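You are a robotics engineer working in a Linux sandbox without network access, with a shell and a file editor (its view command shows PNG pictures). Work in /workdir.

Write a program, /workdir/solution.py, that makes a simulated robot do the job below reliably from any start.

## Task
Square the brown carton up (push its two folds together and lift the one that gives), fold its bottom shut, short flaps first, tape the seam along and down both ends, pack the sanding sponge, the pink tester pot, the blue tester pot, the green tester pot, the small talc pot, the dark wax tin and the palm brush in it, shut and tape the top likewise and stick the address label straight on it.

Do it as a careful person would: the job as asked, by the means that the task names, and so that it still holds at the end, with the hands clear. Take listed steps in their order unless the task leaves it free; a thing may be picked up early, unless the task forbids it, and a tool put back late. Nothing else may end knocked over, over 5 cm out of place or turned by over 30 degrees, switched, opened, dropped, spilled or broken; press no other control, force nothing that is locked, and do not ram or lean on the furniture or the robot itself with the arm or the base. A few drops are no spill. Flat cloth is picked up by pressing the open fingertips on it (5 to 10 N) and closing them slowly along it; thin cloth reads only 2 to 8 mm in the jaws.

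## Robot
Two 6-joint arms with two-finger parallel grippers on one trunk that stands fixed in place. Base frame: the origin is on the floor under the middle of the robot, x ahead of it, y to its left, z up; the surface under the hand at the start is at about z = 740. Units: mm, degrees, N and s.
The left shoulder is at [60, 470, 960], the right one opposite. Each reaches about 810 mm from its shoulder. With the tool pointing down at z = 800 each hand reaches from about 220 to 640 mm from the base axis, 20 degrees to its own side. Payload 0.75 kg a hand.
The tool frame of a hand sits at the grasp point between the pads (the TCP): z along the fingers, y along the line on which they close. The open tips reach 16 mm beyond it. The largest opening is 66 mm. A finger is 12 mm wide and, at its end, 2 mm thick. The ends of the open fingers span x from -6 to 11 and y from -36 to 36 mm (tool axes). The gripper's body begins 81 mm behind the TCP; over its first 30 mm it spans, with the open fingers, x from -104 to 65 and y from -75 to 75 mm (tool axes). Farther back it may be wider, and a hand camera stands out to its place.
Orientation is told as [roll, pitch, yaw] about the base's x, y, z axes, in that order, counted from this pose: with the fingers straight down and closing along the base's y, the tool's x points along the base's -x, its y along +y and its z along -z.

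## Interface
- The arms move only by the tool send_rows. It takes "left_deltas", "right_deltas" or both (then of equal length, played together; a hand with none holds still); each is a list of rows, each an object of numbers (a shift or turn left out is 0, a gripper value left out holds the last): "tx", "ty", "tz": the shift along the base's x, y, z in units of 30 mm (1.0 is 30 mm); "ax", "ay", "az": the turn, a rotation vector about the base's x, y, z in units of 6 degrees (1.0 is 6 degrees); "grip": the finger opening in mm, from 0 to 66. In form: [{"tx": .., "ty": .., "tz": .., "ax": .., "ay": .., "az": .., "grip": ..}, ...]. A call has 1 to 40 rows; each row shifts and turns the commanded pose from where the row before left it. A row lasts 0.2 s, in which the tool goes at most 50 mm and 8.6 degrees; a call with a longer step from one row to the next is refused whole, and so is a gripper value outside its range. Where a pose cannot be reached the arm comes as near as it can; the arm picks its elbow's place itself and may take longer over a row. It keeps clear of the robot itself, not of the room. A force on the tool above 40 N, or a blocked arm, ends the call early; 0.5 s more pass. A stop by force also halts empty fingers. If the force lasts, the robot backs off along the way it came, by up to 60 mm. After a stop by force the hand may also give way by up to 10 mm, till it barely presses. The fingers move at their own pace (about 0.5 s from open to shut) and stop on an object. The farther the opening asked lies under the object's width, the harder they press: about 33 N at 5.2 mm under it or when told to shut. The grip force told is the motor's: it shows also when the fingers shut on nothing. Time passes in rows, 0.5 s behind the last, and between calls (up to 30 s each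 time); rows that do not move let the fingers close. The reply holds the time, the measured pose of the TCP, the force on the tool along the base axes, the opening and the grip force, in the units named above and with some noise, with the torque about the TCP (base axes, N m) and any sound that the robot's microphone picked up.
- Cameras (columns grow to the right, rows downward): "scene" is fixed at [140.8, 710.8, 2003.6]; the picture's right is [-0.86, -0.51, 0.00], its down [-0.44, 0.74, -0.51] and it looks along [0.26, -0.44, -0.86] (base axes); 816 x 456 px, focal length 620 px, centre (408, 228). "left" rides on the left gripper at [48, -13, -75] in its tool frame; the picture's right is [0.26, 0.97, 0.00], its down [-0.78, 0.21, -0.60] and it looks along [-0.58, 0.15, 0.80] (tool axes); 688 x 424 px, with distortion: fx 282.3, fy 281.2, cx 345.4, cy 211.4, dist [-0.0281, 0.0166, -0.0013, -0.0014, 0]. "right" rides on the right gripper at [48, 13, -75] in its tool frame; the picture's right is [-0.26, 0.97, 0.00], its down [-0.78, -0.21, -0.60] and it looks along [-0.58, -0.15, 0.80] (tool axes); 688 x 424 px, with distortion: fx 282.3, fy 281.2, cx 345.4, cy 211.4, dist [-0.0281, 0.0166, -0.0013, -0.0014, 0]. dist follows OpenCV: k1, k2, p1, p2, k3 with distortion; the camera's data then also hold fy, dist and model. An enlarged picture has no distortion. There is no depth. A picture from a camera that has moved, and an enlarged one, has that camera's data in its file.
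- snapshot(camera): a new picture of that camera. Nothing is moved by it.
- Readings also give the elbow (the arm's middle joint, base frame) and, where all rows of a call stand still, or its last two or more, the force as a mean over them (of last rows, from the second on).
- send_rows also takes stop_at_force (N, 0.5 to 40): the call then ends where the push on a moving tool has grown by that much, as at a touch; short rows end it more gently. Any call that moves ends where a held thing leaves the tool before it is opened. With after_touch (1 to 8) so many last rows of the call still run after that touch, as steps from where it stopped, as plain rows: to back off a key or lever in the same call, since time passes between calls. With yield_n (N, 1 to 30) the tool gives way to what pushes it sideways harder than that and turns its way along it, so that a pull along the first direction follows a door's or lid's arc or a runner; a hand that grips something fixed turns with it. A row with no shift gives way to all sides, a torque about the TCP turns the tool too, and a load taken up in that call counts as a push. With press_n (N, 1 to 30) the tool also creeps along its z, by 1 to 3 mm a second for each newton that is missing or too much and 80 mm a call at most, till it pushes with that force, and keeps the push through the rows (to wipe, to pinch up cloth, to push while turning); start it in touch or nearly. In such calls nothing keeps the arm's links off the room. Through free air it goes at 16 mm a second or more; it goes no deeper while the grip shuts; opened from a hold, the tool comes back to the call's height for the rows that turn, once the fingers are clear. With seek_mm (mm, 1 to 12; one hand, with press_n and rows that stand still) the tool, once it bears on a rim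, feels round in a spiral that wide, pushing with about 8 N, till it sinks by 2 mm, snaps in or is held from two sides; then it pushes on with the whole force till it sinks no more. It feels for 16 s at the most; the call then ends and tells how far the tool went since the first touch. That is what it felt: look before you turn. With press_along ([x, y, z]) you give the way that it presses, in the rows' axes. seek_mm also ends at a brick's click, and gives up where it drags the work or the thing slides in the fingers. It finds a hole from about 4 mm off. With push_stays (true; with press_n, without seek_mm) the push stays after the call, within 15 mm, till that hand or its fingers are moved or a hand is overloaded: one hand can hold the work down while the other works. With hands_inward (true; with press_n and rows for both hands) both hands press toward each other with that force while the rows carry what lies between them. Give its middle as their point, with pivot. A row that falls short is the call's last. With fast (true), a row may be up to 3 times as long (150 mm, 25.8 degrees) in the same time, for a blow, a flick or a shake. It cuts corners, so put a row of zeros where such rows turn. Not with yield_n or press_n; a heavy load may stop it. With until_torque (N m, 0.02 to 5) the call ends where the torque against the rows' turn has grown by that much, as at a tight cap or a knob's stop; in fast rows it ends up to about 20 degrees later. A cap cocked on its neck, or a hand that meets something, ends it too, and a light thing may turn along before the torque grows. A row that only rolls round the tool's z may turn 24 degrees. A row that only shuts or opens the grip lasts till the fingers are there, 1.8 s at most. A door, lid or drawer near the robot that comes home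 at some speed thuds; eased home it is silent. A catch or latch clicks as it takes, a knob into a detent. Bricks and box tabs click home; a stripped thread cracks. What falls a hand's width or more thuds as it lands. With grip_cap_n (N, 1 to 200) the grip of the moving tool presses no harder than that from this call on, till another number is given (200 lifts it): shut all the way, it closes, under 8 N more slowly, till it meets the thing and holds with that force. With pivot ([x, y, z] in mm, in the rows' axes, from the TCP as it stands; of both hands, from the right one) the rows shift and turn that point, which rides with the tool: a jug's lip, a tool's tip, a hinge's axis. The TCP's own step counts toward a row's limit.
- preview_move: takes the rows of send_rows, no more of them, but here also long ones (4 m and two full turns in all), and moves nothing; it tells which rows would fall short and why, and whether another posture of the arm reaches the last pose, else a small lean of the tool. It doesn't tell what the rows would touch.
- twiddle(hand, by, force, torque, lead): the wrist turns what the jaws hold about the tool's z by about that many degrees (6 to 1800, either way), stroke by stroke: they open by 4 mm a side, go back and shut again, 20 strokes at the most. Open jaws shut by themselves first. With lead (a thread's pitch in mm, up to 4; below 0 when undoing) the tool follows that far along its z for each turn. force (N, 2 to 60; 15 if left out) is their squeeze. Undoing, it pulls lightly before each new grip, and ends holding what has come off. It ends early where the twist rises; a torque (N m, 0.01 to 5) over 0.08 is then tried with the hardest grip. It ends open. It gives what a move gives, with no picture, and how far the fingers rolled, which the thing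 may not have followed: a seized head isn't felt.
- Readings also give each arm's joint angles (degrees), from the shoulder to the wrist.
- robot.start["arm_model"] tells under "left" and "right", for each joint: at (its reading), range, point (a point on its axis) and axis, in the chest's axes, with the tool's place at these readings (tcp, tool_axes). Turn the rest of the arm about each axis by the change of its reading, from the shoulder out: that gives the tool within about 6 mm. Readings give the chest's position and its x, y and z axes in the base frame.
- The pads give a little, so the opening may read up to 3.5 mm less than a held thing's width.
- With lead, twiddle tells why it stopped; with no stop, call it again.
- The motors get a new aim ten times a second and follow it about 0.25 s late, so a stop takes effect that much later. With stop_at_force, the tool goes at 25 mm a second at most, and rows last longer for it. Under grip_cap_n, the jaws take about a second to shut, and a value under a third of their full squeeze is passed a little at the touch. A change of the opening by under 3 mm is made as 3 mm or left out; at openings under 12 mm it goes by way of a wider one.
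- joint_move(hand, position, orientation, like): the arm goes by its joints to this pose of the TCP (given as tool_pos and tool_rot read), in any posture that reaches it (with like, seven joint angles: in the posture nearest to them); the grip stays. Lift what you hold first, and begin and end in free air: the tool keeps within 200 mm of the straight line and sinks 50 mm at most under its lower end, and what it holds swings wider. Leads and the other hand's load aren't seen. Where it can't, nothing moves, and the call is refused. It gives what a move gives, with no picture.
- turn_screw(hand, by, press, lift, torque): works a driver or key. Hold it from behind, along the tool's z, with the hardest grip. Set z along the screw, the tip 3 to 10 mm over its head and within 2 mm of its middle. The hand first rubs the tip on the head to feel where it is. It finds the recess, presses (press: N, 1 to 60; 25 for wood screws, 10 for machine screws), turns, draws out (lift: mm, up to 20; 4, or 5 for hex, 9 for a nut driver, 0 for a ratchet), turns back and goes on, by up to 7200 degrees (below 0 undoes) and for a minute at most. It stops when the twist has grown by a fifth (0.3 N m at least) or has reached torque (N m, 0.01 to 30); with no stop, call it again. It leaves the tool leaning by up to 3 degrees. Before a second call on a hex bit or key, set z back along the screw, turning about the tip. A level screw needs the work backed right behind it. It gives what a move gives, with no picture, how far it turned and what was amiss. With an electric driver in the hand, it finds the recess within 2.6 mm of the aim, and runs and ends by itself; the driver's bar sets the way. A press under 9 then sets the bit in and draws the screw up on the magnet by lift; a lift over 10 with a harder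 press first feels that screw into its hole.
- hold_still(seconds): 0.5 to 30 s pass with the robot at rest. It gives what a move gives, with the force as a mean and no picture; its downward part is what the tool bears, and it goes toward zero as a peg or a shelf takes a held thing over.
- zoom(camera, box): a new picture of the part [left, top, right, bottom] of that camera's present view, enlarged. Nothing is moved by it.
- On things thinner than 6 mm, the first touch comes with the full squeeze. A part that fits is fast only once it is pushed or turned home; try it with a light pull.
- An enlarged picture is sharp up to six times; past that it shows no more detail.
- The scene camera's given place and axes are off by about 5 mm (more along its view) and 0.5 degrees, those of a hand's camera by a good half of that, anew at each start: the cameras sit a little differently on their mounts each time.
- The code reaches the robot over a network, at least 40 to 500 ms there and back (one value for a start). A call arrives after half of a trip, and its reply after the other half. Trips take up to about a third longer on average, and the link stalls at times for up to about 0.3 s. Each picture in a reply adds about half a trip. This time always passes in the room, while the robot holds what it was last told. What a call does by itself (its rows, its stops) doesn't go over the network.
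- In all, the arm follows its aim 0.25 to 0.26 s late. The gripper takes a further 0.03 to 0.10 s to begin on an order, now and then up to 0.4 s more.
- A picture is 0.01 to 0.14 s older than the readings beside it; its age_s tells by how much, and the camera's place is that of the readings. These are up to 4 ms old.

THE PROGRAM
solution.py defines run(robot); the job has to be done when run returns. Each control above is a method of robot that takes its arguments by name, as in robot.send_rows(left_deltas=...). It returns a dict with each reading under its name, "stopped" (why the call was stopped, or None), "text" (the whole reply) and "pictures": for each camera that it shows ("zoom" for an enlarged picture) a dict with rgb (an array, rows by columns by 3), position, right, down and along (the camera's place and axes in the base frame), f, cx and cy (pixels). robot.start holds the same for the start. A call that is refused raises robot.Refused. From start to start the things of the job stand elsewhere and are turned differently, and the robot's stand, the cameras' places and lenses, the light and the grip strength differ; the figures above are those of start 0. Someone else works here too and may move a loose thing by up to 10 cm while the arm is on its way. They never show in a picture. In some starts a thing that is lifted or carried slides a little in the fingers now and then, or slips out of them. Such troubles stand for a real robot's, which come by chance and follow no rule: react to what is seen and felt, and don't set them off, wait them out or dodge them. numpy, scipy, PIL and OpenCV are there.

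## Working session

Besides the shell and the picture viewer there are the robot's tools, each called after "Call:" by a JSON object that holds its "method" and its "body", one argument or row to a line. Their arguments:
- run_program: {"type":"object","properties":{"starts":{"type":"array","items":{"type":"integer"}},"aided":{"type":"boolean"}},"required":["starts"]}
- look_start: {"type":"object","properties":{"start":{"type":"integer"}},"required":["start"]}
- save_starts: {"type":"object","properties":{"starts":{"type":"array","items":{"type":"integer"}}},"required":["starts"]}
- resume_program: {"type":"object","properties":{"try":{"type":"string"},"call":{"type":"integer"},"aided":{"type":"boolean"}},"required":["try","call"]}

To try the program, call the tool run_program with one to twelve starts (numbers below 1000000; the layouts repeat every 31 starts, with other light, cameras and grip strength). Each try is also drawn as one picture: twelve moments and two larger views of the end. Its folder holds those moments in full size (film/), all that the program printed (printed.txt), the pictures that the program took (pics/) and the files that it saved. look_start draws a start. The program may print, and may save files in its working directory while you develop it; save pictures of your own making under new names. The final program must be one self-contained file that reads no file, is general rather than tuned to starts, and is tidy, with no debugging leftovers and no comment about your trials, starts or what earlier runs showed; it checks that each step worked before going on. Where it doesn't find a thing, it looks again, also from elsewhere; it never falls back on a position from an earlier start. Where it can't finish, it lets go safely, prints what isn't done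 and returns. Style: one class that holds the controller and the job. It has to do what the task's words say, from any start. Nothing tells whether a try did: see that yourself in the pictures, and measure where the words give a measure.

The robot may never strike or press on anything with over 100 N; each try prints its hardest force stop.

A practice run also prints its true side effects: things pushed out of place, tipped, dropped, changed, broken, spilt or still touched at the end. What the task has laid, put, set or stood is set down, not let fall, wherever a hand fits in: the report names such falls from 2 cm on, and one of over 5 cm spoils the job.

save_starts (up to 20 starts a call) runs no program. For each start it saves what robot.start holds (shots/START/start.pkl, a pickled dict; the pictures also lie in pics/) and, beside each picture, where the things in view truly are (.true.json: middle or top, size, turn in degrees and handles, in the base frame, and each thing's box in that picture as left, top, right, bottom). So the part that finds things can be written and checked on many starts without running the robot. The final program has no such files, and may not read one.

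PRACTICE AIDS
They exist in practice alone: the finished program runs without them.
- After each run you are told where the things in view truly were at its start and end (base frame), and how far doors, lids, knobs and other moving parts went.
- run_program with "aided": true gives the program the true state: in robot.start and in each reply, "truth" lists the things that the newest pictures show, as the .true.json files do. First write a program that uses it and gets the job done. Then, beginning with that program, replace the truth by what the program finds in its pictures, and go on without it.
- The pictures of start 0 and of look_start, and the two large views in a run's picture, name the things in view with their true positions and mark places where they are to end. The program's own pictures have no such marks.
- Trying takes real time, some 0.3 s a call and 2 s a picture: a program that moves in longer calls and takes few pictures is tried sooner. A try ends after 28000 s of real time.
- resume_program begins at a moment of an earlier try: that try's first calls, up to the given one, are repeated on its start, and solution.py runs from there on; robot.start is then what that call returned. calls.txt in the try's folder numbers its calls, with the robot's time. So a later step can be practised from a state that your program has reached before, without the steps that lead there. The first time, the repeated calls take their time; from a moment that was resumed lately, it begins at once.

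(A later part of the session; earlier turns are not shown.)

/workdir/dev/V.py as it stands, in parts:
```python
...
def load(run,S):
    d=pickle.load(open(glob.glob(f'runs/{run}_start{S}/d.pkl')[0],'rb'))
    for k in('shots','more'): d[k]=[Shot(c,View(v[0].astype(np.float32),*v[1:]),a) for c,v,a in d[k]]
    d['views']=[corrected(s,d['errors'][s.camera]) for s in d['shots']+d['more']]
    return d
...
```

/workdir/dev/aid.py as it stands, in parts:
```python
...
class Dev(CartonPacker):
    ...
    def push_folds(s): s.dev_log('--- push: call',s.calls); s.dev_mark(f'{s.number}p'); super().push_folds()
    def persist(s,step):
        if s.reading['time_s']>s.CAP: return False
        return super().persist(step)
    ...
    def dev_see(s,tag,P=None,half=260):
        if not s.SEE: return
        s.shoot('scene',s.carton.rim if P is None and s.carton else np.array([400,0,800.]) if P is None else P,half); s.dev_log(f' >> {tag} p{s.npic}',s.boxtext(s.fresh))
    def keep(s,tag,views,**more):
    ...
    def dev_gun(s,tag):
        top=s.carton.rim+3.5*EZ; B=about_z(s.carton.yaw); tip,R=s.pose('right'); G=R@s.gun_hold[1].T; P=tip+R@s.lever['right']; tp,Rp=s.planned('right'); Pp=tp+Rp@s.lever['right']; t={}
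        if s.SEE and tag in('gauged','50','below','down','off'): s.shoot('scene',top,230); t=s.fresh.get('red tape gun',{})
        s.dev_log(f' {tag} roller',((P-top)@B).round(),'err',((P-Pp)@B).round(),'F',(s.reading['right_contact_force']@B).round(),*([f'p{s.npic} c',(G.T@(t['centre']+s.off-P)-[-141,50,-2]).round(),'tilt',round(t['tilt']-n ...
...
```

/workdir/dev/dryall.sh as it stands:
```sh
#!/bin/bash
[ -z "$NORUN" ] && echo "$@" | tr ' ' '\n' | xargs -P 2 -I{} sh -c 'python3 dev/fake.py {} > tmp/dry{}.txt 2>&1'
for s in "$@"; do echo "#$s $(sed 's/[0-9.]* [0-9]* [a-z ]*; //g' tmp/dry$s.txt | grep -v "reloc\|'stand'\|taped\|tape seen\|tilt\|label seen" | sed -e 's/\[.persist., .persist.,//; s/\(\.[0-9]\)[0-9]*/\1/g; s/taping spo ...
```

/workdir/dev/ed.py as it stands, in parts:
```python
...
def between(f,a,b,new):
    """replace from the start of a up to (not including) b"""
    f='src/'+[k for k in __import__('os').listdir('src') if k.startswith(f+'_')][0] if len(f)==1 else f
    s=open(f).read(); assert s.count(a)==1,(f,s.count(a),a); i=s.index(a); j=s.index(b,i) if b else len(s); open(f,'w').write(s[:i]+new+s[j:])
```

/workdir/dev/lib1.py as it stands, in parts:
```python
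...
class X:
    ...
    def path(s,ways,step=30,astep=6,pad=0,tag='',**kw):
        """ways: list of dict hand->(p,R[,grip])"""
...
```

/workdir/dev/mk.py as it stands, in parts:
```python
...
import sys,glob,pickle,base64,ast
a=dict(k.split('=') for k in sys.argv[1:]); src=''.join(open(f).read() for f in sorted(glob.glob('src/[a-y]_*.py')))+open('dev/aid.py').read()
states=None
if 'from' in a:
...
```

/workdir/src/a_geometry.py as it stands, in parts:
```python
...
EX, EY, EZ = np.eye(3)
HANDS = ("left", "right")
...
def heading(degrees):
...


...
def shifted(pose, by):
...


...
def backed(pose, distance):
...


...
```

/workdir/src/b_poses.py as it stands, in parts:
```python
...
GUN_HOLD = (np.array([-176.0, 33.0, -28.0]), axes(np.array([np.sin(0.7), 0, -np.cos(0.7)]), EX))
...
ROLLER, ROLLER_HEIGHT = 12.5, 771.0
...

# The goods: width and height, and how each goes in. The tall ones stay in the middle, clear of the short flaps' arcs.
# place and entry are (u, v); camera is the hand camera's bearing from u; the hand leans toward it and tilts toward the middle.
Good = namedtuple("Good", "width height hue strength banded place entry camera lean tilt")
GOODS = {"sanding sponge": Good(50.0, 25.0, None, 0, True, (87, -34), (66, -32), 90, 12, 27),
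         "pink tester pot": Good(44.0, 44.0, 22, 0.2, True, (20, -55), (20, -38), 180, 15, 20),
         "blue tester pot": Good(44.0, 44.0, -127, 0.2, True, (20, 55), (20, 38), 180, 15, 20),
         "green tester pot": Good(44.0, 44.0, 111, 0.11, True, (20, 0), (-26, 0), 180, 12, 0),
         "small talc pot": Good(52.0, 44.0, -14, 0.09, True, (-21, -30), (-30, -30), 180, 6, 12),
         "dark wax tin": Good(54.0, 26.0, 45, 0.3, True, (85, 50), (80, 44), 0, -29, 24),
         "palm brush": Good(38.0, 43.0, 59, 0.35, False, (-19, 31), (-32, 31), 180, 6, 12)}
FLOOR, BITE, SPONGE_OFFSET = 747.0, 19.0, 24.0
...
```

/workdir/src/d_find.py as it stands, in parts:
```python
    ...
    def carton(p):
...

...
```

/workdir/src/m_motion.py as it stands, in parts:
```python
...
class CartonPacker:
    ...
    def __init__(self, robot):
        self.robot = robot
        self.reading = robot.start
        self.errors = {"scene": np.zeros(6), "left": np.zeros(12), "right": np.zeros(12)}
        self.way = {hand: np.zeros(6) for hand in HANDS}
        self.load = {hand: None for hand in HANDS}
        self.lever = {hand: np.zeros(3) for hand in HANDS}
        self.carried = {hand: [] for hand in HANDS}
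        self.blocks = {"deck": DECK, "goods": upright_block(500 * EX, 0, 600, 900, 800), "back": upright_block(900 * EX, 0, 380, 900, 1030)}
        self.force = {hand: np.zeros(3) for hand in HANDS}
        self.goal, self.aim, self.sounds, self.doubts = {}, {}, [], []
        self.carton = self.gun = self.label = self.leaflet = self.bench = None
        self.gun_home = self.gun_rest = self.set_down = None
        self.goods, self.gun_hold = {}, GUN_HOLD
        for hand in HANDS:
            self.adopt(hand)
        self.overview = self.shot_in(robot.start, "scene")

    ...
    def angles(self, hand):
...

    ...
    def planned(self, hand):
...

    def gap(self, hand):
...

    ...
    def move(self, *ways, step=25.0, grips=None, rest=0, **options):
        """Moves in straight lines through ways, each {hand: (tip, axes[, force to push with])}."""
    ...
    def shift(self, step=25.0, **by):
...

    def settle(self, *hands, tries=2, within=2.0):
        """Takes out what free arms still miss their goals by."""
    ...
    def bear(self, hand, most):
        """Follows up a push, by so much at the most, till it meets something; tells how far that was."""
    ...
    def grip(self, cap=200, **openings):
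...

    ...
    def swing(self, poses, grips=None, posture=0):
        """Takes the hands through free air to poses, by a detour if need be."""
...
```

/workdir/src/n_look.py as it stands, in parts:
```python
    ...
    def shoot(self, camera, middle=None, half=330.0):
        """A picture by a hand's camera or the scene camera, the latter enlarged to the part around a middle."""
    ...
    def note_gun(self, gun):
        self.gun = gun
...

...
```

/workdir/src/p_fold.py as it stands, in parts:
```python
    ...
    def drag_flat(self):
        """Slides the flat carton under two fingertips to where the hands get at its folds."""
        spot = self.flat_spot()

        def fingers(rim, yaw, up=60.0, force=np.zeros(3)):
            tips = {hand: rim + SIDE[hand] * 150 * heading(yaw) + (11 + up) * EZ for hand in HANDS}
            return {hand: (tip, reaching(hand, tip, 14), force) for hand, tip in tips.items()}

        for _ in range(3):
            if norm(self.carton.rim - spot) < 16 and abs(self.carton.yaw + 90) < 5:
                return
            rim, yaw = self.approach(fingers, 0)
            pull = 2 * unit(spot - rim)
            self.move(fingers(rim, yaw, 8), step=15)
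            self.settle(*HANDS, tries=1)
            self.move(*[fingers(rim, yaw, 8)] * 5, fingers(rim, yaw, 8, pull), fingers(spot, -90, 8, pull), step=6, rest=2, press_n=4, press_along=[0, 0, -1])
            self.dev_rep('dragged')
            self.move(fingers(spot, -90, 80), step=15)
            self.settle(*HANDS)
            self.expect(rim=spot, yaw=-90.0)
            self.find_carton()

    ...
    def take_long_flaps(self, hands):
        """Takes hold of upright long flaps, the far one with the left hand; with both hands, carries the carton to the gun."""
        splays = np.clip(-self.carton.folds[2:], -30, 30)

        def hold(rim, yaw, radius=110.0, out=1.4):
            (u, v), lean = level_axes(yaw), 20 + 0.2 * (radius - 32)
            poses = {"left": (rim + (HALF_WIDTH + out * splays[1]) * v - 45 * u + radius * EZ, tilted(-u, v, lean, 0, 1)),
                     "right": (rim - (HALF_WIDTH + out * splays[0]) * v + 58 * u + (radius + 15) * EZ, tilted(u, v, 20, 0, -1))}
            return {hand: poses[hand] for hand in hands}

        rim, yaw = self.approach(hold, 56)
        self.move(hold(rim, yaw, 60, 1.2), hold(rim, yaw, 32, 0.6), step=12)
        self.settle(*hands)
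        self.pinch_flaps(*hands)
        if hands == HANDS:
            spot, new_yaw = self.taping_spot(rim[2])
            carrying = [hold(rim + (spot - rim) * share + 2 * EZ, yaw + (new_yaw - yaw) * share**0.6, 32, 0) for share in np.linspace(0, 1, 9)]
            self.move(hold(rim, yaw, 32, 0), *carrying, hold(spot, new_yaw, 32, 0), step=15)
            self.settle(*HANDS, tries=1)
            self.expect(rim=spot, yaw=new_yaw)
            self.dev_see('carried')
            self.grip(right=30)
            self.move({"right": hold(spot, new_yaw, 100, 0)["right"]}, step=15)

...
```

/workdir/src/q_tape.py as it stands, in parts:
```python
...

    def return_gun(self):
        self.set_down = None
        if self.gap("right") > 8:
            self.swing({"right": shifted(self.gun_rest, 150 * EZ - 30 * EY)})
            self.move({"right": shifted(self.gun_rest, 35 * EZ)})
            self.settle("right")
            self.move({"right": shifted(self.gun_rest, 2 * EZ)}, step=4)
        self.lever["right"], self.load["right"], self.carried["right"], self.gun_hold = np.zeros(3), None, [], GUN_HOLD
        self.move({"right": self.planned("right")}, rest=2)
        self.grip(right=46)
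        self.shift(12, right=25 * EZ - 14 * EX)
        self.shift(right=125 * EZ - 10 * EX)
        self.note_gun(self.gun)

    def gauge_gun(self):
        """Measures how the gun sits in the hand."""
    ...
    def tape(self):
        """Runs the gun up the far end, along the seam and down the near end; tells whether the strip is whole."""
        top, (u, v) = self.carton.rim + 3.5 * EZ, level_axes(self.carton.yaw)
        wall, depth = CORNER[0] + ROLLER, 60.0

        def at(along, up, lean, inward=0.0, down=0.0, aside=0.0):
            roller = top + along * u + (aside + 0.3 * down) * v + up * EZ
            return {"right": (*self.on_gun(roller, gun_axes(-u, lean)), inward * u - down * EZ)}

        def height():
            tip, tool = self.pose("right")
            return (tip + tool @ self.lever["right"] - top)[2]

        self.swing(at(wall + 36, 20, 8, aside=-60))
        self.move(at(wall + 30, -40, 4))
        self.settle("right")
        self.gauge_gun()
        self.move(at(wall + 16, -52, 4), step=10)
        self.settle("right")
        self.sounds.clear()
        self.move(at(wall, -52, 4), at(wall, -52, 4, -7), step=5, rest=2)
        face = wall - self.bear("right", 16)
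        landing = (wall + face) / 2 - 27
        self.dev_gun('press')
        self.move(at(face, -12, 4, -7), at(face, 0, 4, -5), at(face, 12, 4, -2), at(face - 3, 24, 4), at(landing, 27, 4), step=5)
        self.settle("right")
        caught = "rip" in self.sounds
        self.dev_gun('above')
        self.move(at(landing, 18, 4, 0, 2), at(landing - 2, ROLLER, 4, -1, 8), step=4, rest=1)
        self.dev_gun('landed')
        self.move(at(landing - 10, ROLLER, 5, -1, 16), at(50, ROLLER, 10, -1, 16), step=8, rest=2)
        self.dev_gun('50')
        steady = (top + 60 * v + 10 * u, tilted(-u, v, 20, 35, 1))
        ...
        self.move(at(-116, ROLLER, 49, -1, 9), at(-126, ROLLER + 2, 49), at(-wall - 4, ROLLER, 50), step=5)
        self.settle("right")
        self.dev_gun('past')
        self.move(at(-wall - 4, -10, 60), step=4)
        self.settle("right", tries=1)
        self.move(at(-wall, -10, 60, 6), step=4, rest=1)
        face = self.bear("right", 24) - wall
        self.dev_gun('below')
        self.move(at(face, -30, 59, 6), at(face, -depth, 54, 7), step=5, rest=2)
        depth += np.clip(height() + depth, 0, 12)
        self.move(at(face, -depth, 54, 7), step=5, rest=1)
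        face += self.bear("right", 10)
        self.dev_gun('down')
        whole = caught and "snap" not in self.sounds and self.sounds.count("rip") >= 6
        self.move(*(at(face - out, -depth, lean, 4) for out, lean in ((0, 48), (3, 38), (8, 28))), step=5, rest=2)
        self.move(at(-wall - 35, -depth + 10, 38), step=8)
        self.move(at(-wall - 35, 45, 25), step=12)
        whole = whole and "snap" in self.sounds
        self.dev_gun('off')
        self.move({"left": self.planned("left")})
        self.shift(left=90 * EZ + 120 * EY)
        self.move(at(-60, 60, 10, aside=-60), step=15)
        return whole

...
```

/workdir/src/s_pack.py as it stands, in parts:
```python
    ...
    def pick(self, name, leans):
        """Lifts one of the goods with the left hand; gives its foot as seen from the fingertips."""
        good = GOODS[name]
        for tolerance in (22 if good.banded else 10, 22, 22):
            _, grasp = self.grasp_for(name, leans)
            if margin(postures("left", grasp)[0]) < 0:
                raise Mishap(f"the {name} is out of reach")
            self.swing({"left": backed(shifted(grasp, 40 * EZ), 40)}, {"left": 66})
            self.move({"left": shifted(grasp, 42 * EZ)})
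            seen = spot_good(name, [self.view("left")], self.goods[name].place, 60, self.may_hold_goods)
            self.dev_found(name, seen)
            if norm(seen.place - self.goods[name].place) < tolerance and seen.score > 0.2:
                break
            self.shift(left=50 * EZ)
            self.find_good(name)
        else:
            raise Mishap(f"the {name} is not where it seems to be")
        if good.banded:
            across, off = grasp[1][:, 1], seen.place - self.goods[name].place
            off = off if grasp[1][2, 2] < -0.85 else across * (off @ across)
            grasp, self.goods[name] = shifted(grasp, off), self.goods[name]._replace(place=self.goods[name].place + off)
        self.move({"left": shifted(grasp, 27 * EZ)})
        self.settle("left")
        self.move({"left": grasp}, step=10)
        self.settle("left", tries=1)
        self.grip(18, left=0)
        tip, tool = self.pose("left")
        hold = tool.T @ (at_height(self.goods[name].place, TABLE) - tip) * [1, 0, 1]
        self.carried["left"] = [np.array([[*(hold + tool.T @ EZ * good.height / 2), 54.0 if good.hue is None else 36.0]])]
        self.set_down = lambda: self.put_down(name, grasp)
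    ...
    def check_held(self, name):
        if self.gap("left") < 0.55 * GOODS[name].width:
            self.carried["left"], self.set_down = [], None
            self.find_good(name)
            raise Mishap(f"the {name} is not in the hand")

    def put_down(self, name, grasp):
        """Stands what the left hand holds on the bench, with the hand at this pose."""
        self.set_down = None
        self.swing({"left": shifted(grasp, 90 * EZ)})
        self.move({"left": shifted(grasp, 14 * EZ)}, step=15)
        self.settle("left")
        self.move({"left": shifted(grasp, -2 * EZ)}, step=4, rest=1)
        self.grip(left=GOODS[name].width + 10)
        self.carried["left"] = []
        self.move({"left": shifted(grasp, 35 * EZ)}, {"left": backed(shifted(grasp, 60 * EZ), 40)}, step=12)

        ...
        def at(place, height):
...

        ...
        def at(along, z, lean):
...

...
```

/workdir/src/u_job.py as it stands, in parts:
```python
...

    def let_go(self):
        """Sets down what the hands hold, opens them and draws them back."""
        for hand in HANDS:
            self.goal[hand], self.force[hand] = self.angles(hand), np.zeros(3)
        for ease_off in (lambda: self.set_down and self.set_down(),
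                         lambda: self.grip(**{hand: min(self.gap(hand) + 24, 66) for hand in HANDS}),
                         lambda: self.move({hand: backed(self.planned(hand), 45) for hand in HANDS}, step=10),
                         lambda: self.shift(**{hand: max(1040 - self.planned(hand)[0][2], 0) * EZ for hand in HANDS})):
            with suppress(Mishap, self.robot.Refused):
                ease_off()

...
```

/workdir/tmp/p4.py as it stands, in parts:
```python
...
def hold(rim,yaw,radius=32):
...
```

View /workdir/tmp/m.png

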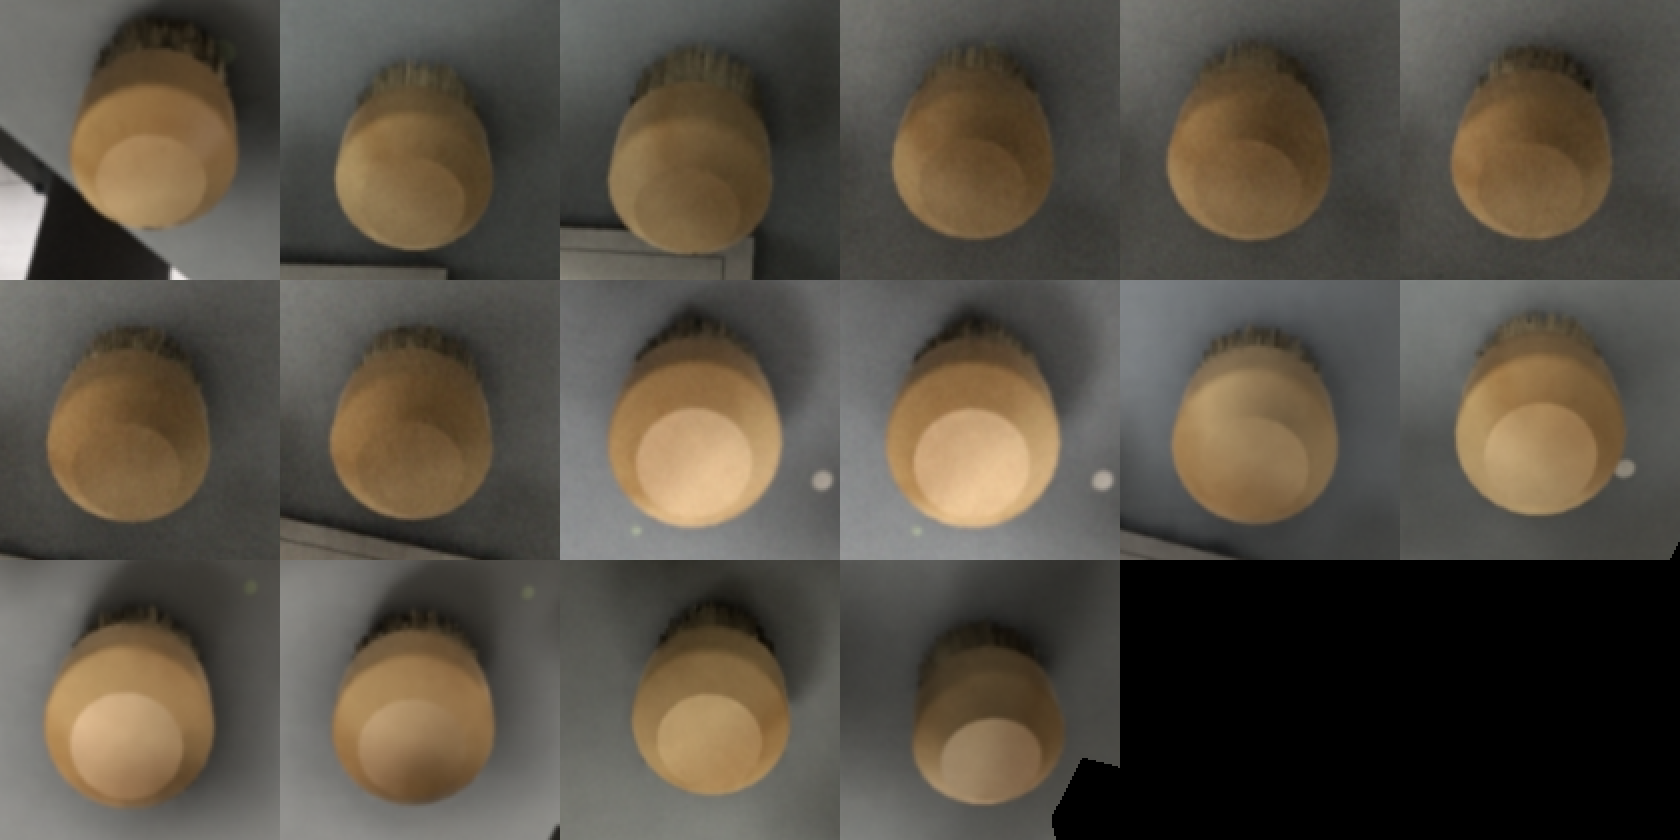

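```bash
cd /workdir && for d in runs/080_start* runs/083_start*; do echo -n "$d "; grep -E "=== (4|5|7) " $d/log.txt | sed -E 's/ === ([0-9]+).*call/ s\1 call/' | tr '\n' ';'; echo; done; cat dev/ed.py; cat dev/fake.py | head -70
```

```text
runs/080_start0  228 s4 call 111 real 281 cpu 14; 860 s5 call 440 real 1368 cpu 30;1013 s7 call 514 real 1588 cpu 34;
runs/080_start1  227 s4 call 112 real 283 cpu 13;
runs/080_start11  296 s4 call 138 real 347 cpu 14;
runs/080_start13  256 s4 call 131 real 322 cpu 15;
runs/080_start15  351 s4 call 157 real 420 cpu 17;
runs/080_start19  358 s4 call 166 real 438 cpu 16;
runs/080_start3  278 s4 call 125 real 342 cpu 14;
runs/080_start4  320 s4 call 148 real 386 cpu 15;
runs/080_start6  290 s4 call 128 real 355 cpu 15;
runs/080_start9  251 s4 call 129 real 314 cpu 14;
runs/083_start0  255 s4 call 125 real 301 cpu 14; 478 s5 call 227 real 663 cpu 19; 578 s7 call 273 real 793 cpu 21;
runs/083_start11  303 s4 call 141 real 345 cpu 14; 548 s5 call 245 real 712 cpu 20; 655 s7 call 292 real 852 cpu 22;
runs/083_start13  256 s4 call 132 real 305 cpu 14; 483 s5 call 237 real 661 cpu 19; 582 s7 call 285 real 789 cpu 21;
runs/083_start19  384 s4 call 177 real 472 cpu 15; 663 s5 call 296 real 881 cpu 20; 770 s7 call 343 real 1017 cpu 22;
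runs/083_start3  281 s4 call 127 real 345 cpu 13; 524 s5 call 230 real 713 cpu 18; 627 s7 call 276 real 851 cpu 20;
runs/083_start4  317 s4 call 148 real 382 cpu 14; 573 s5 call 256 real 762 cpu 19; 681 s7 call 301 real 905 cpu 22;
runs/083_start6  291 s4 call 129 real 347 cpu 14; 577 s5 call 257 real 779 cpu 20; 688 s7 call 304 real 930 cpu 22;
runs/083_start9  263 s4 call 137 real 331 cpu 14; 491 s5 call 245 real 668 cpu 19; 589 s7 call 292 real 798 cpu 21;
def sub(f,a,b):
    f='src/'+[k for k in __import__('os').listdir('src') if k.startswith(f+'_')][0] if len(f)==1 else f
    s=open(f).read(); assert s.count(a)==1,(f,s.count(a),a); open(f,'w').write(s.replace(a,b))
def between(f,a,b,new):
    """replace from the start of a up to (not including) b"""
    f='src/'+[k for k in __import__('os').listdir('src') if k.startswith(f+'_')][0] if len(f)==1 else f
    s=open(f).read(); assert s.count(a)==1,(f,s.count(a),a); i=s.index(a); j=s.index(b,i) if b else len(s); open(f,'w').write(s[:i]+new+s[j:])
"""dry run with a kinematic robot and perfect 'vision': catches code errors, limits, route problems, and counts sim time"""
import sys,os; sys.path.insert(0,'dev'); S=int(sys.argv[1]); import pickle
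start=pickle.load(open(f'shots/{S}/start.pkl','rb')); ns={}; sys.argv=['x']; exec(open('tmp/plan.py').read().split("if __name__")[0],ns); p0=ns['P'](S)
src=open('solution.py').read(); os.makedirs('tmp/fake',exist_ok=True); os.chdir('tmp/fake'); G={}; exec(src,G); globals().update(G)
class Fake:
    Refused=KeyboardInterrupt
    def __init__(s):
        s.q={h:np.delete(start[h+'_joint angles'],2) for h in HANDS}; s.cmd={h:forward(h,s.q[h]+SAG) for h in HANDS}; s.g=dict.fromkeys(HANDS,66); s.t=0; s.start={**s.r(),'pictures':start['pictures']}
    def r(s,st=None):
        d=dict(text='heard: rip, rip, rip',time_s=round(s.t,1),stopped=st)
        for h in HANDS:
            q=s.q[h]; p,R=forward(h,q); d[h+'_tool_pos']=p-R[:,2]*16; d[h+'_tool_rot']=Rotation.from_matrix(R@DOWN).as_euler('xyz',degrees=True); d[h+'_joint angles']=np.insert(q,2,0); d[h+'_finger_gap']=s.g[h]; d[h+'_contact_force']=[0,0,0]
        return d
    def send_rows(s,**k):
        for h in HANDS:
            assert len(k.get(h+'_deltas',[]))<=40
            for r in k.get(h+'_deltas',[]):
                assert norm([r[a] for a in('tx','ty','tz')])*30<=50 and norm([r[a] for a in('ax','ay','az')])*6<=8.6 and 0<=r.get('grip',0)<=66
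                p,R=s.cmd[h]; R2=turn([6*r.get(a,0) for a in('ax','ay','az')])@R; p=p-R[:,2]*16+np.array([30*r.get(a,0) for a in('tx','ty','tz')])+R2[:,2]*16; s.cmd[h]=(p,R2); s.q[h]=inverse(h,s.cmd[h],s.q[h]+SAG)-SAG
                if 'grip' in r:
                    import inspect; names=[f.function for f in inspect.stack(0)]; s.g[h]=max(45 if 'pick' in names else 18 if 'grasp_gun' in names else 3,r['grip'])
        s.t+=.8+.2*len(k.get('left_deltas') or k.get('right_deltas')); r=s.r()
        import inspect
        if any(f.function=='tape' and 'whole' in f.frame.f_locals for f in inspect.stack(0)): r['text']='heard: snap'
        return r
    def joint_move(s,**k): raise s.Refused()
    def hold_still(s,seconds): s.t+=seconds; return s.r()
    def snapshot(s,camera): s.t+=.3; return {**s.r(),'pictures':{camera:start['pictures'][camera]}}
    def zoom(s,camera,box): assert box[0]>=0 and box[2]<=816 and box[3]<=456; return {**s.r(),'pictures':{'zoom':start['pictures'][camera]}}
G['seek_carton']=lambda v,g,*a:Carton(*p0.carton) if X.carton is None else g
G['likeliest']=lambda *a:0
G['fit_carton']=lambda v,g:(g,.5)
G['fit']=lambda st,g,sp,r=0:(st(np.array(g,float)),(np.array(g,float),np.full(30,.5)))[1]
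G['tape_seen']=lambda *a:np.ones(3); G['spot_gun']=G['fit_gun']=lambda *a:X.gun or Found(*p0.gun); LAB=[0]
def sl(*a):
    if len(a)<4: return Found(*p0.label)
    LAB[0]+=1; return Found(a[1],a[3],LAB[0]-1.)
G['spot_label']=sl; G['spot_leaflet']=lambda *a:Found(*p0.leaflet)
G['spot_good']=lambda n,*a:Found(*X.goods.get(n,p0.goods.get(n,(np.array([400,500,783.]),0,1))))
class D(Dev):
    SEE=0; MAXFAIL=2
    def keep(s,*a,**k): pass
    def dev_mark(s,*a): pass
    def dev_calibration(s,*a): pass
    def dev_log(s,*a):
        if str(a[0]).startswith(('===','  !!','!!','tilt','relo','taping','label p')): G['_print']('%4.0f'%s.reading['time_s'],*a) if not str(a[0]).startswith('===') else G['_print'](s.reading['time_s'],a[0][4:14],end='; ')
    def pose(s,h): return s.planned(h)
X=D(Fake(),900); X.work(); G['_print']('END',X.reading['time_s'],'calls',X.calls,'pics',X.npic,'cpu',time.process_time())
```

```bash
cd /workdir && cat > tmp/e.py <<'E'
import sys; sys.path.insert(0,'dev'); from ed import *
sub('b','Good(38.0, 43.0, 59,','Good(38.0, 35.0, 59,')
sub('b','# The goods: width and height, and how each goes in.','# The goods: width and the height of the widest rim, colour, and how each goes in.\n#')
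sub('s','for tolerance in (22 if good.banded else 10, 22, 22):','for _ in range(3):')
sub('s','< tolerance and','< 22 and')
between('s','        if good.banded:\n','        self.move({"left": shifted(grasp, 27','''        across, off = grasp[1][:, 1], seen.place - self.goods[name].place
        off = off if grasp[1][2, 2] < -0.85 else across * (off @ across)
        grasp, self.goods[name] = shifted(grasp, off), self.goods[name]._replace(place=self.goods[name].place + off)
''')
sub('s','''        self.set_down = None
        self.swing({"left": shifted(grasp, 90 * EZ)})''','''        self.swing({"left": shifted(grasp, 90 * EZ)})''')
sub('s','''        self.grip(left=GOODS[name].width + 10)
        self.carried["left"] = []
''','''        self.grip(left=GOODS[name].width + 10)
        self.unburden()
''')
sub('s','''            self.carried["left"], self.set_down = [], None
            self.find_good''','''            self.unburden()
            self.find_good''')
sub('s','''        self.carried["left"], self.set_down = [], None
        del''','''        self.unburden()
        del''')
between('q','    def return_gun(self):','        self.move({"right": self.planned("right")}, rest=2)','''    def return_gun(self):
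        if self.gap("right") > 8:
            self.swing({"right": shifted(self.gun_rest, 150 * EZ - 30 * EY)})
            self.move({"right": shifted(self.gun_rest, 35 * EZ)})
            self.settle("right")
            self.move({"right": shifted(self.gun_rest, 2 * EZ)}, step=4)
        self.unburden()
''')
sub('q','''        self.shift(right=125 * EZ - 10 * EX)
        self.note_gun(self.gun)
''','''        self.shift(right=125 * EZ - 10 * EX)
''')
sub('q','CORNER[0] + ROLLER, 60.0','CORNER[0] + ROLLER, 52.0')
between('q','        self.swing(at(wall + 36, 20, 8','        landing =','''        self.swing(at(wall + 36, 20, 14, aside=-60))
        self.move(at(wall + 28, -40, 10))
        self.settle("right")
        self.gauge_gun()
        self.move(at(wall + 15, -depth, 6), step=6)
        self.settle("right")
        self.move(at(wall, -depth, 4), at(wall, -depth, 4, -7), step=5, rest=2)
        face = wall - self.bear("right", 16)
''')
sub('q','''        self.move(at(face, -12, 4, -7), at(face, 0''','''        self.move(at(face, -36, 4, -7), step=5)
        self.sounds.clear()
        self.move(at(face, -12, 4, -7), at(face, 0''')
between('q','        self.move(at(face, -30, 59, 6)','        self.move(*(at(face - out','''        self.move(at(face, -34, 58, 6), step=5, rest=1)
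        whole = caught and "snap" not in self.sounds and self.sounds.count("rip") >= 5
        self.move(at(face, -depth, 54, 7), step=5, rest=2)
        depth += np.clip(height() + depth + 2, 0, 12)
        self.move(at(face, -depth, 54, 7), step=5, rest=1)
        face += self.bear("right", 10)
        self.dev_gun('down')
''')
sub('q','whole = whole and "snap" in self.sounds','whole = whole and self.sounds[-1] == "snap"')
between('u','    def let_go(self):','    def persist','''    def unburden(self):
        """Reckons with empty hands from here on."""
        self.set_down, self.gun_hold = None, GUN_HOLD
        self.lever["right"], self.load["right"] = np.zeros(3), None
        self.carried = {hand: [] for hand in HANDS}
        if self.gun:
            self.note_gun(self.gun)

    def let_go(self):
        """Sets down what the hands hold, opens them and draws them back."""
        for hand in HANDS:
            self.goal[hand], self.force[hand] = self.angles(hand), np.zeros(3)
        for ease_off in (*[lambda: self.set_down and self.set_down()] * 4, self.unburden,
                         lambda: self.grip(**{hand: min(self.gap(hand) + 24, 66) for hand in HANDS}),
                         lambda: self.move({hand: backed(self.planned(hand), 45) for hand in HANDS}, step=10),
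                         lambda: self.shift(**{hand: max(1040 - self.planned(hand)[0][2], 0) * EZ for hand in HANDS})):
            with suppress(Mishap, self.robot.Refused):
                ease_off()

''')
sub('dev/aid.py',"        if not s.SEE: return\n        s.shoot('scene',s.carton.rim if P","        if not (s.SEE==1 or s.SEE and (s.number>=s.SEE or tag in('trouble','shut'))): return\n        s.shoot('scene',s.carton.rim if P")
sub('dev/aid.py',"if s.SEE and tag in('gauged','50','below','down','off')","if s.SEE==1 and tag in('gauged','50','below','down','off')")
sub('dev/aid.py',"        if not s.SEE: return\n        s.shoot('scene',s.carton.rim,200)","        if not (s.SEE==1 or s.SEE and s.number==14): return\n        s.shoot('scene',s.carton.rim,200)")
E
python3 tmp/e.py && sed -n '/The goods: width/,+3p' src/b_poses.py && python3 dev/mk.py sec=2100 fails=5 see=16 && dev/dryall.sh 1 2 8 10 12 14 15 16 17 18 | cut -c1-330
```

```text
# The goods: width and the height of the widest rim, colour, and how each goes in.
# The tall ones stay in the middle, clear of the short flaps' arcs.
# place and entry are (u, v); camera is the hand camera's bearing from u; the hand leans toward it and tilts toward the middle.
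Good = namedtuple("Good", "width height hue strength banded place entry camera lean tilt")
#1  325 ts 330 -100 -40 30.8| 862 ts 410 -80 -40 24.1|1022 lp (39, 35, 140.0) 7.6|END 1170.6 |
#2  340 ts 330 -100 -40 30.8| 891 ts 410 -80 -40 24.1|1054 lp (32, 25, 140.0) 11.0|END 1198.6 |
#8  328 ts 360 0 -30 9.6| 891 ts 440 0 -30 21.9|1053 lp (25, -20, -30.0) 11.2|END 1172.3 |
#10  276 ts 390 -30 -30 31.4| 826 ts 450 -30 -30 28.5| 987 lp (25, -15, -30.0) 14.7|END 1109.7 |
#12  300 ts 390 -10 -30 23.9| 864 ts 440 10 -30 19.3| 871 !! limit right [ 37. 53.9 19.8 20. 113.1 73.8] ['seal', 'shut_long_flaps', 'take_long_flaps', 'move']|1026 lp (25, -20, -30.0) 11.2|END 1147.6 |
#14  283 ts 370 -10 -30 21.4| 836 ts 440 10 -30 16.3| 843 !! limit right [ 37. 53.9 19.8 20. 113.1 73.8] ['seal', 'shut_long_flaps', 'take_long_flaps', 'move']| 996 lp (25, -20, -30.0) 11.2|END 1116.0 |
#15  276 ts 390 -40 -35 19.6| 818 ts 440 10 -30 19.4| 824 !! limit right [ 37. 53.9 19.8 20. 113.1 73.8] ['seal', 'shut_long_flaps', 'take_long_flaps', 'move']| 976 lp (25, -20, -30.0) 11.2|END 1095.7 |
#16  278 ts 380 -30 -30 31.7| 813 ts 450 -50 -30 32.3| 972 lp (25, -10, -30.0) 15.4|END 1095.3 |
#17  279 ts 380 -30 -30 31.7| 841 ts 450 -40 -30 30.4|1003 lp (25, -10, -30.0) 15.4|END 1124.9 |
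#18  292 ts 380 -30 -30 31.7| 866 ts 440 -60 -30 30.2|1028 lp (32, -10, -30.0) 13.0|END 1151.9 |
```

```bash
cd /workdir && cat > tmp/e.py <<'E'
import sys; sys.path.insert(0,'dev'); from ed import *
sub('p','self.move({"right": hold(spot, new_yaw, 100, 0)["right"]}, step=15)','self.move({"right": hold(spot - 40 * heading(new_yaw), new_yaw, 90, 0)["right"]}, step=15)')
E
python3 tmp/e.py && python3 dev/mk.py sec=2100 fails=5 see=16 && dev/dryall.sh 12 7 | cut -c1-530
```

```text
#12  300 ts 390 -10 -30 23.9| 864 ts 440 10 -30 19.3|1026 lp (25, -20, -30.0) 11.2|END 1146.8 |
#7  296 ts 420 20 -30 -13.7| 302 !! limit right [ 41.4 50.4 17. 21.4 117.5 80.6] ['seal', 'shut_long_flaps', 'take_long_flaps', 'move']| 364 !! limit right [ 35.8 42.7 19.4 16.8 70.6 -24.7] ['persist', 'seal', 'tape', 'move']| 412 !! limit right [ 83.9 43.2 17. -34.9 77.3 6.4] ['persist', 'seal', 'tape', 'move']| 852 ts 450 20 -30 3.9|1012 lp (25, -25, -30.0) 11.0|END 1130.2 |
```

Call:
{"method": "run_program", "body": {
  "starts": [1,2,5,7,8,10,12,14,15,16,17,18],
  "aided": true
}}

```text
start 1: the program did not end by itself; ended at 1323 s after 649 calls; force stops 0; side effects: none; picture: runs/084_start1/film.png
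truly, at the start (base frame, mm): brown carton middle [387.0, 10.0, 742.0], turned -76.0 degrees; sanding sponge middle [436.0, 295.0, 752.0], turned -83.0 degrees; brown carton inside top [339.0, -3.0, 828.0], turned -76.0 degrees; pink tester pot middle [253.0, 197.0, 762.0], turned 72.0 degrees; blue tester pot middle [363.0, 210.0, 762.0], turned 90.0 degrees; green tester pot middle [450.0, 200.0, 762.0], turned 109.0 degrees; small talc pot middle [298.0, 379.0, 762.0], turned 119.0 degrees; dark wax tin middle [340.0, 287.0, 753.0], turned -59.0 degrees; palm brush middle [417.0, 392.0, 761.0], turned 173.0 degrees; address label middle [436.0, -512.0, 815.0], turned -93.0 degrees; brown carton left wall middle [378.0, 44.0, 749.0], turned to 2.0 degrees (shut 90.0, open 0.0); brown carton left bottom flap middle [286.0, 20.0, 749.0], turned to 0.0 degrees (shut 90.0, open 0.0); brown carton front bottom flap middle [291.0, -15.0, 742.0], turned to 0.0 degrees (shut 90.0, open 0.0); brown carton left top flap middle [470.0, 67.0, 749.0], turned to 0.0 degrees (shut 90.0, open 0.0); brown carton front top flap middle [483.0, 34.0, 742.0], turned to 0.0 degrees (shut 90.0, open 0.0); cross rail middle [412.0, 474.0, 746.0], turned 0.0 degrees
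truly, at the end (base frame, mm): brown carton middle [473.0, -11.0, 797.0], turned -34.0 degrees; address label middle [428.0, -84.0, 855.0], turned -125.0 degrees; rose apron middle [305.0, 640.0, 766.0], turned -90.0 degrees; rose apron middle [375.0, 640.0, 766.0], turned -90.0 degrees; label feeder middle [463.0, -513.0, 777.0], turned -93.0 degrees; drying board middle [412.0, 640.0, 747.0], turned -90.0 degrees; cross rail middle [412.0, 530.0, 746.0], turned 0.0 degrees; cross rail middle [412.0, 474.0, 746.0], turned 0.0 degrees; rose apron middle [515.0, 640.0, 766.0], turned -90.0 degrees
truly, parts that move: brown carton left wall turns from 90 (shut) to 0 (open) degrees: 2 at the start, 2 to 135 on the way, 87.8 at the end; brown carton left bottom flap turns from 90 (shut) to 0 (open) degrees: 0 at the start, -19.7 to 152 on the way, 89.7 at the end; brown carton front bottom flap turns from 90 (shut) to 0 (open) degrees: 0 at the start, -0.9 to 90.4 on the way, 90 at the end; brown carton left top flap turns from 90 (shut) to 0 (open) degrees: 0 at the start, -48.3 to 150.1 on the way, 91.5 at the end; brown carton front top flap turns from 90 (shut) to 0 (open) degrees: 0 at the start, -40.4 to 90.3 on the way, 90.3 at the end; brown carton back bottom flap turns from 90 (shut) to 0 (open) degrees: 0 at the start, -1.5 to 90.4 on the way, 90 at the end; brown carton back wall turns from 90 (shut) to 0 (open) degrees: 178 at the start, 45 to 178 on the way, 92.2 at the end; brown carton right wall turns from 90 (shut) to 0 (open) degrees: 2 at the start, 2 to 135 on the way, 87.8 at the end
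Trouble: the tape has not taken
WATCHDOG

start 2: the program did not end by itself; ended at 1431 s after 681 calls; force stops 0; side effects: none; picture: runs/084_start2/film.png
truly, at the start (base frame, mm): sanding sponge middle [457.0, 213.0, 752.0], turned -90.0 degrees; brown carton inside top [296.0, -11.0, 828.0], turned -78.0 degrees; pink tester pot middle [493.0, 315.0, 762.0], turned 3.0 degrees; blue tester pot middle [390.0, 388.0, 762.0], turned 19.0 degrees; green tester pot middle [321.0, 226.0, 762.0], turned -157.0 degrees; small talc pot middle [267.0, 342.0, 762.0], turned 26.0 degrees; dark wax tin middle [239.0, 204.0, 753.0], turned 149.0 degrees; palm brush middle [394.0, 311.0, 761.0], turned 150.0 degrees; address label middle [451.0, -512.0, 815.0], turned -91.0 degrees; brown carton left wall middle [337.0, 33.0, 749.0], turned to 2.0 degrees (shut 90.0, open 0.0); brown carton left top flap middle [430.0, 53.0, 749.0], turned to 0.0 degrees (shut 90.0, open 0.0); brown carton left bottom flap middle [244.0, 14.0, 749.0], turned to 0.0 degrees (shut 90.0, open 0.0); brown carton front top flap middle [441.0, 19.0, 742.0], turned to 0.0 degrees (shut 90.0, open 0.0); brown carton front bottom flap middle [247.0, -21.0, 742.0], turned to 0.0 degrees (shut 90.0, open 0.0); cross rail middle [362.0, 474.0, 746.0], turned 0.0 degrees; brown carton back wall middle [379.0, -167.0, 752.0], turned to 178.0 degrees (shut 90.0, open 0.0)
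truly, at the end (base frame, mm): brown carton middle [458.0, -3.0, 797.0], turned -98.0 degrees; blue tester pot middle [425.0, -13.0, 765.0], turned 62.0 degrees; green tester pot middle [360.0, -15.0, 765.0], turned -107.0 degrees; small talc pot middle [346.0, 36.0, 768.0], turned 47.0 degrees; dark wax tin middle [416.0, -77.0, 760.0], turned 163.0 degrees; palm brush middle [394.0, 311.0, 761.0], turned 150.0 degrees; address label middle [451.0, -512.0, 815.0], turned -91.0 degrees; brown carton right top flap middle [353.0, -131.0, 889.0], turned to -22.8 degrees (shut 90.0, open 0.0); brown carton front top flap middle [471.0, -5.0, 894.0], turned to -16.8 degrees (shut 90.0, open 0.0); brown carton back top flap middle [274.0, 17.0, 895.0], turned to -15.8 degrees (shut 90.0, open 0.0); brown carton right wall middle [354.0, -114.0, 797.0], turned to 87.7 degrees (shut 90.0, open 0.0); brown carton left top flap middle [391.0, 144.0, 889.0], turned to -23.3 degrees (shut 90.0, open 0.0); red tape gun middle [453.0, -376.0, 769.0], turned -2.0 degrees; brown carton back wall middle [286.0, 16.0, 797.0], turned to 92.3 degrees (shut 90.0, open 0.0); brown carton front bottom flap middle [416.0, 3.0, 742.0], turned to 90.0 degrees (shut 90.0, open 0.0); brown carton left wall middle [390.0, 127.0, 797.0], turned to 87.7 degrees (shut 90.0, open 0.0)
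truly, parts that move: brown carton left wall turns from 90 (shut) to 0 (open) degrees: 2 at the start, 2 to 135 on the way, 87.7 at the end; brown carton left top flap turns from 90 (shut) to 0 (open) degrees: 0 at the start, -46.3 to 0 on the way, -23.3 at the end; brown carton left bottom flap turns from 90 (shut) to 0 (open) degrees: 0 at the start, -18.5 to 150 on the way, 89.7 at the end; brown carton front top flap turns from 90 (shut) to 0 (open) degrees: 0 at the start, -34.7 to 0.8 on the way, -16.8 at the end; brown carton front bottom flap turns from 90 (shut) to 0 (open) degrees: 0 at the start, -0.5 to 90.4 on the way, 90 at the end; brown carton back wall turns from 90 (shut) to 0 (open) degrees: 178 at the start, 45 to 178 on the way, 92.3 at the end; brown carton back bottom flap turns from 90 (shut) to 0 (open) degrees: 0 at the start, -1.5 to 90.4 on the way, 90 at the end; brown carton right wall turns from 90 (shut) to 0 (open) degrees: 2 at the start, 2 to 135 on the way, 87.7 at the end
Trouble: the tape has not taken
Trouble: the tape has not taken
Trouble: the tape has not taken
WATCHDOG

start 5: the program ran to its end; ended at 1081 s after 546 calls; force stops 0; side effects: none; picture: runs/084_start5/film.png
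truly, at the start (base frame, mm): brown carton middle [424.0, 143.0, 742.0], turned -92.0 degrees; sanding sponge middle [595.0, 347.0, 752.0], turned -90.0 degrees; brown carton inside top [374.0, 145.0, 828.0], turned -92.0 degrees; pink tester pot middle [493.0, 406.0, 762.0], turned -105.0 degrees; blue tester pot middle [562.0, 497.0, 762.0], turned -78.0 degrees; green tester pot middle [485.0, 318.0, 762.0], turned -160.0 degrees; small talc pot middle [320.0, 479.0, 762.0], turned 58.0 degrees; dark wax tin middle [414.0, 490.0, 753.0], turned -8.0 degrees; palm brush middle [312.0, 332.0, 761.0], turned -15.0 degrees; address label middle [497.0, -366.0, 815.0], turned -90.0 degrees; brown carton back bottom flap middle [320.0, -24.0, 752.0], turned to 0.0 degrees (shut 90.0, open 0.0); brown carton front bottom flap middle [325.0, 146.0, 742.0], turned to 0.0 degrees (shut 90.0, open 0.0); brown carton back wall middle [419.0, -26.0, 752.0], turned to 178.0 degrees (shut 90.0, open 0.0); brown carton left bottom flap middle [330.0, 181.0, 749.0], turned to 0.0 degrees (shut 90.0, open 0.0); brown carton left wall middle [425.0, 179.0, 749.0], turned to 2.0 degrees (shut 90.0, open 0.0); cross rail middle [462.0, 624.0, 746.0], turned 0.0 degrees
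truly, at the end (base frame, mm): brown carton middle [476.0, 92.0, 797.0], turned -29.0 degrees; address label middle [497.0, -366.0, 815.0], turned -90.0 degrees; cross rail middle [462.0, 624.0, 746.0], turned 0.0 degrees; cross rail middle [462.0, 680.0, 746.0], turned 0.0 degrees; rose apron middle [495.0, 790.0, 766.0], turned -90.0 degrees; drying board middle [462.0, 790.0, 747.0], turned -90.0 degrees
truly, parts that move: brown carton back bottom flap turns from 90 (shut) to 0 (open) degrees: 0 at the start, -0.5 to 90.4 on the way, 90 at the end; brown carton front bottom flap turns from 90 (shut) to 0 (open) degrees: 0 at the start, -0.5 to 90.3 on the way, 90 at the end; brown carton back wall turns from 90 (shut) to 0 (open) degrees: 178 at the start, 45 to 178 on the way, 92.3 at the end; brown carton left bottom flap turns from 90 (shut) to 0 (open) degrees: 0 at the start, -18 to 146.6 on the way, 89.7 at the end; brown carton left wall turns from 90 (shut) to 0 (open) degrees: 2 at the start, 2 to 135 on the way, 87.7 at the end; brown carton back top flap turns from 90 (shut) to 0 (open) degrees: 0 at the start, -34.4 to 90.3 on the way, 89.9 at the end; brown carton right wall turns from 90 (shut) to 0 (open) degrees: 2 at the start, 2 to 135 on the way, 87.7 at the end; brown carton left top flap turns from 90 (shut) to 0 (open) degrees: 0 at the start, -47 to 147.8 on the way, 90.1 at the end
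Trouble: the carton has not stayed square

start 7: the program ran to its end; ended at 1127 s after 580 calls; force stops 3, the hardest at 40 N; side effects: none; picture: runs/084_start7/film.png
truly, at the start (base frame, mm): brown carton middle [371.0, 202.0, 742.0], turned -94.0 degrees; sanding sponge middle [535.0, 405.0, 752.0], turned -87.0 degrees; brown carton inside top [321.0, 205.0, 828.0], turned -94.0 degrees; pink tester pot middle [354.0, 465.0, 762.0], turned 104.0 degrees; blue tester pot middle [241.0, 502.0, 762.0], turned -40.0 degrees; green tester pot middle [378.0, 378.0, 762.0], turned 2.0 degrees; small talc pot middle [474.0, 561.0, 762.0], turned 125.0 degrees; dark wax tin middle [358.0, 582.0, 753.0], turned 3.0 degrees; palm brush middle [260.0, 388.0, 761.0], turned -84.0 degrees; address label middle [472.0, -310.0, 815.0], turned -90.0 degrees; brown carton back bottom flap middle [261.0, 39.0, 752.0], turned to 0.0 degrees (shut 90.0, open 0.0); brown carton back wall middle [360.0, 32.0, 752.0], turned to 178.0 degrees (shut 90.0, open 0.0); brown carton back top flap middle [458.0, 26.0, 752.0], turned to 0.0 degrees (shut 90.0, open 0.0); brown carton front bottom flap middle [272.0, 209.0, 742.0], turned to 0.0 degrees (shut 90.0, open 0.0); brown carton left bottom flap middle [279.0, 243.0, 749.0], turned to 0.0 degrees (shut 90.0, open 0.0); brown carton left wall middle [373.0, 237.0, 749.0], turned to 2.0 degrees (shut 90.0, open 0.0)
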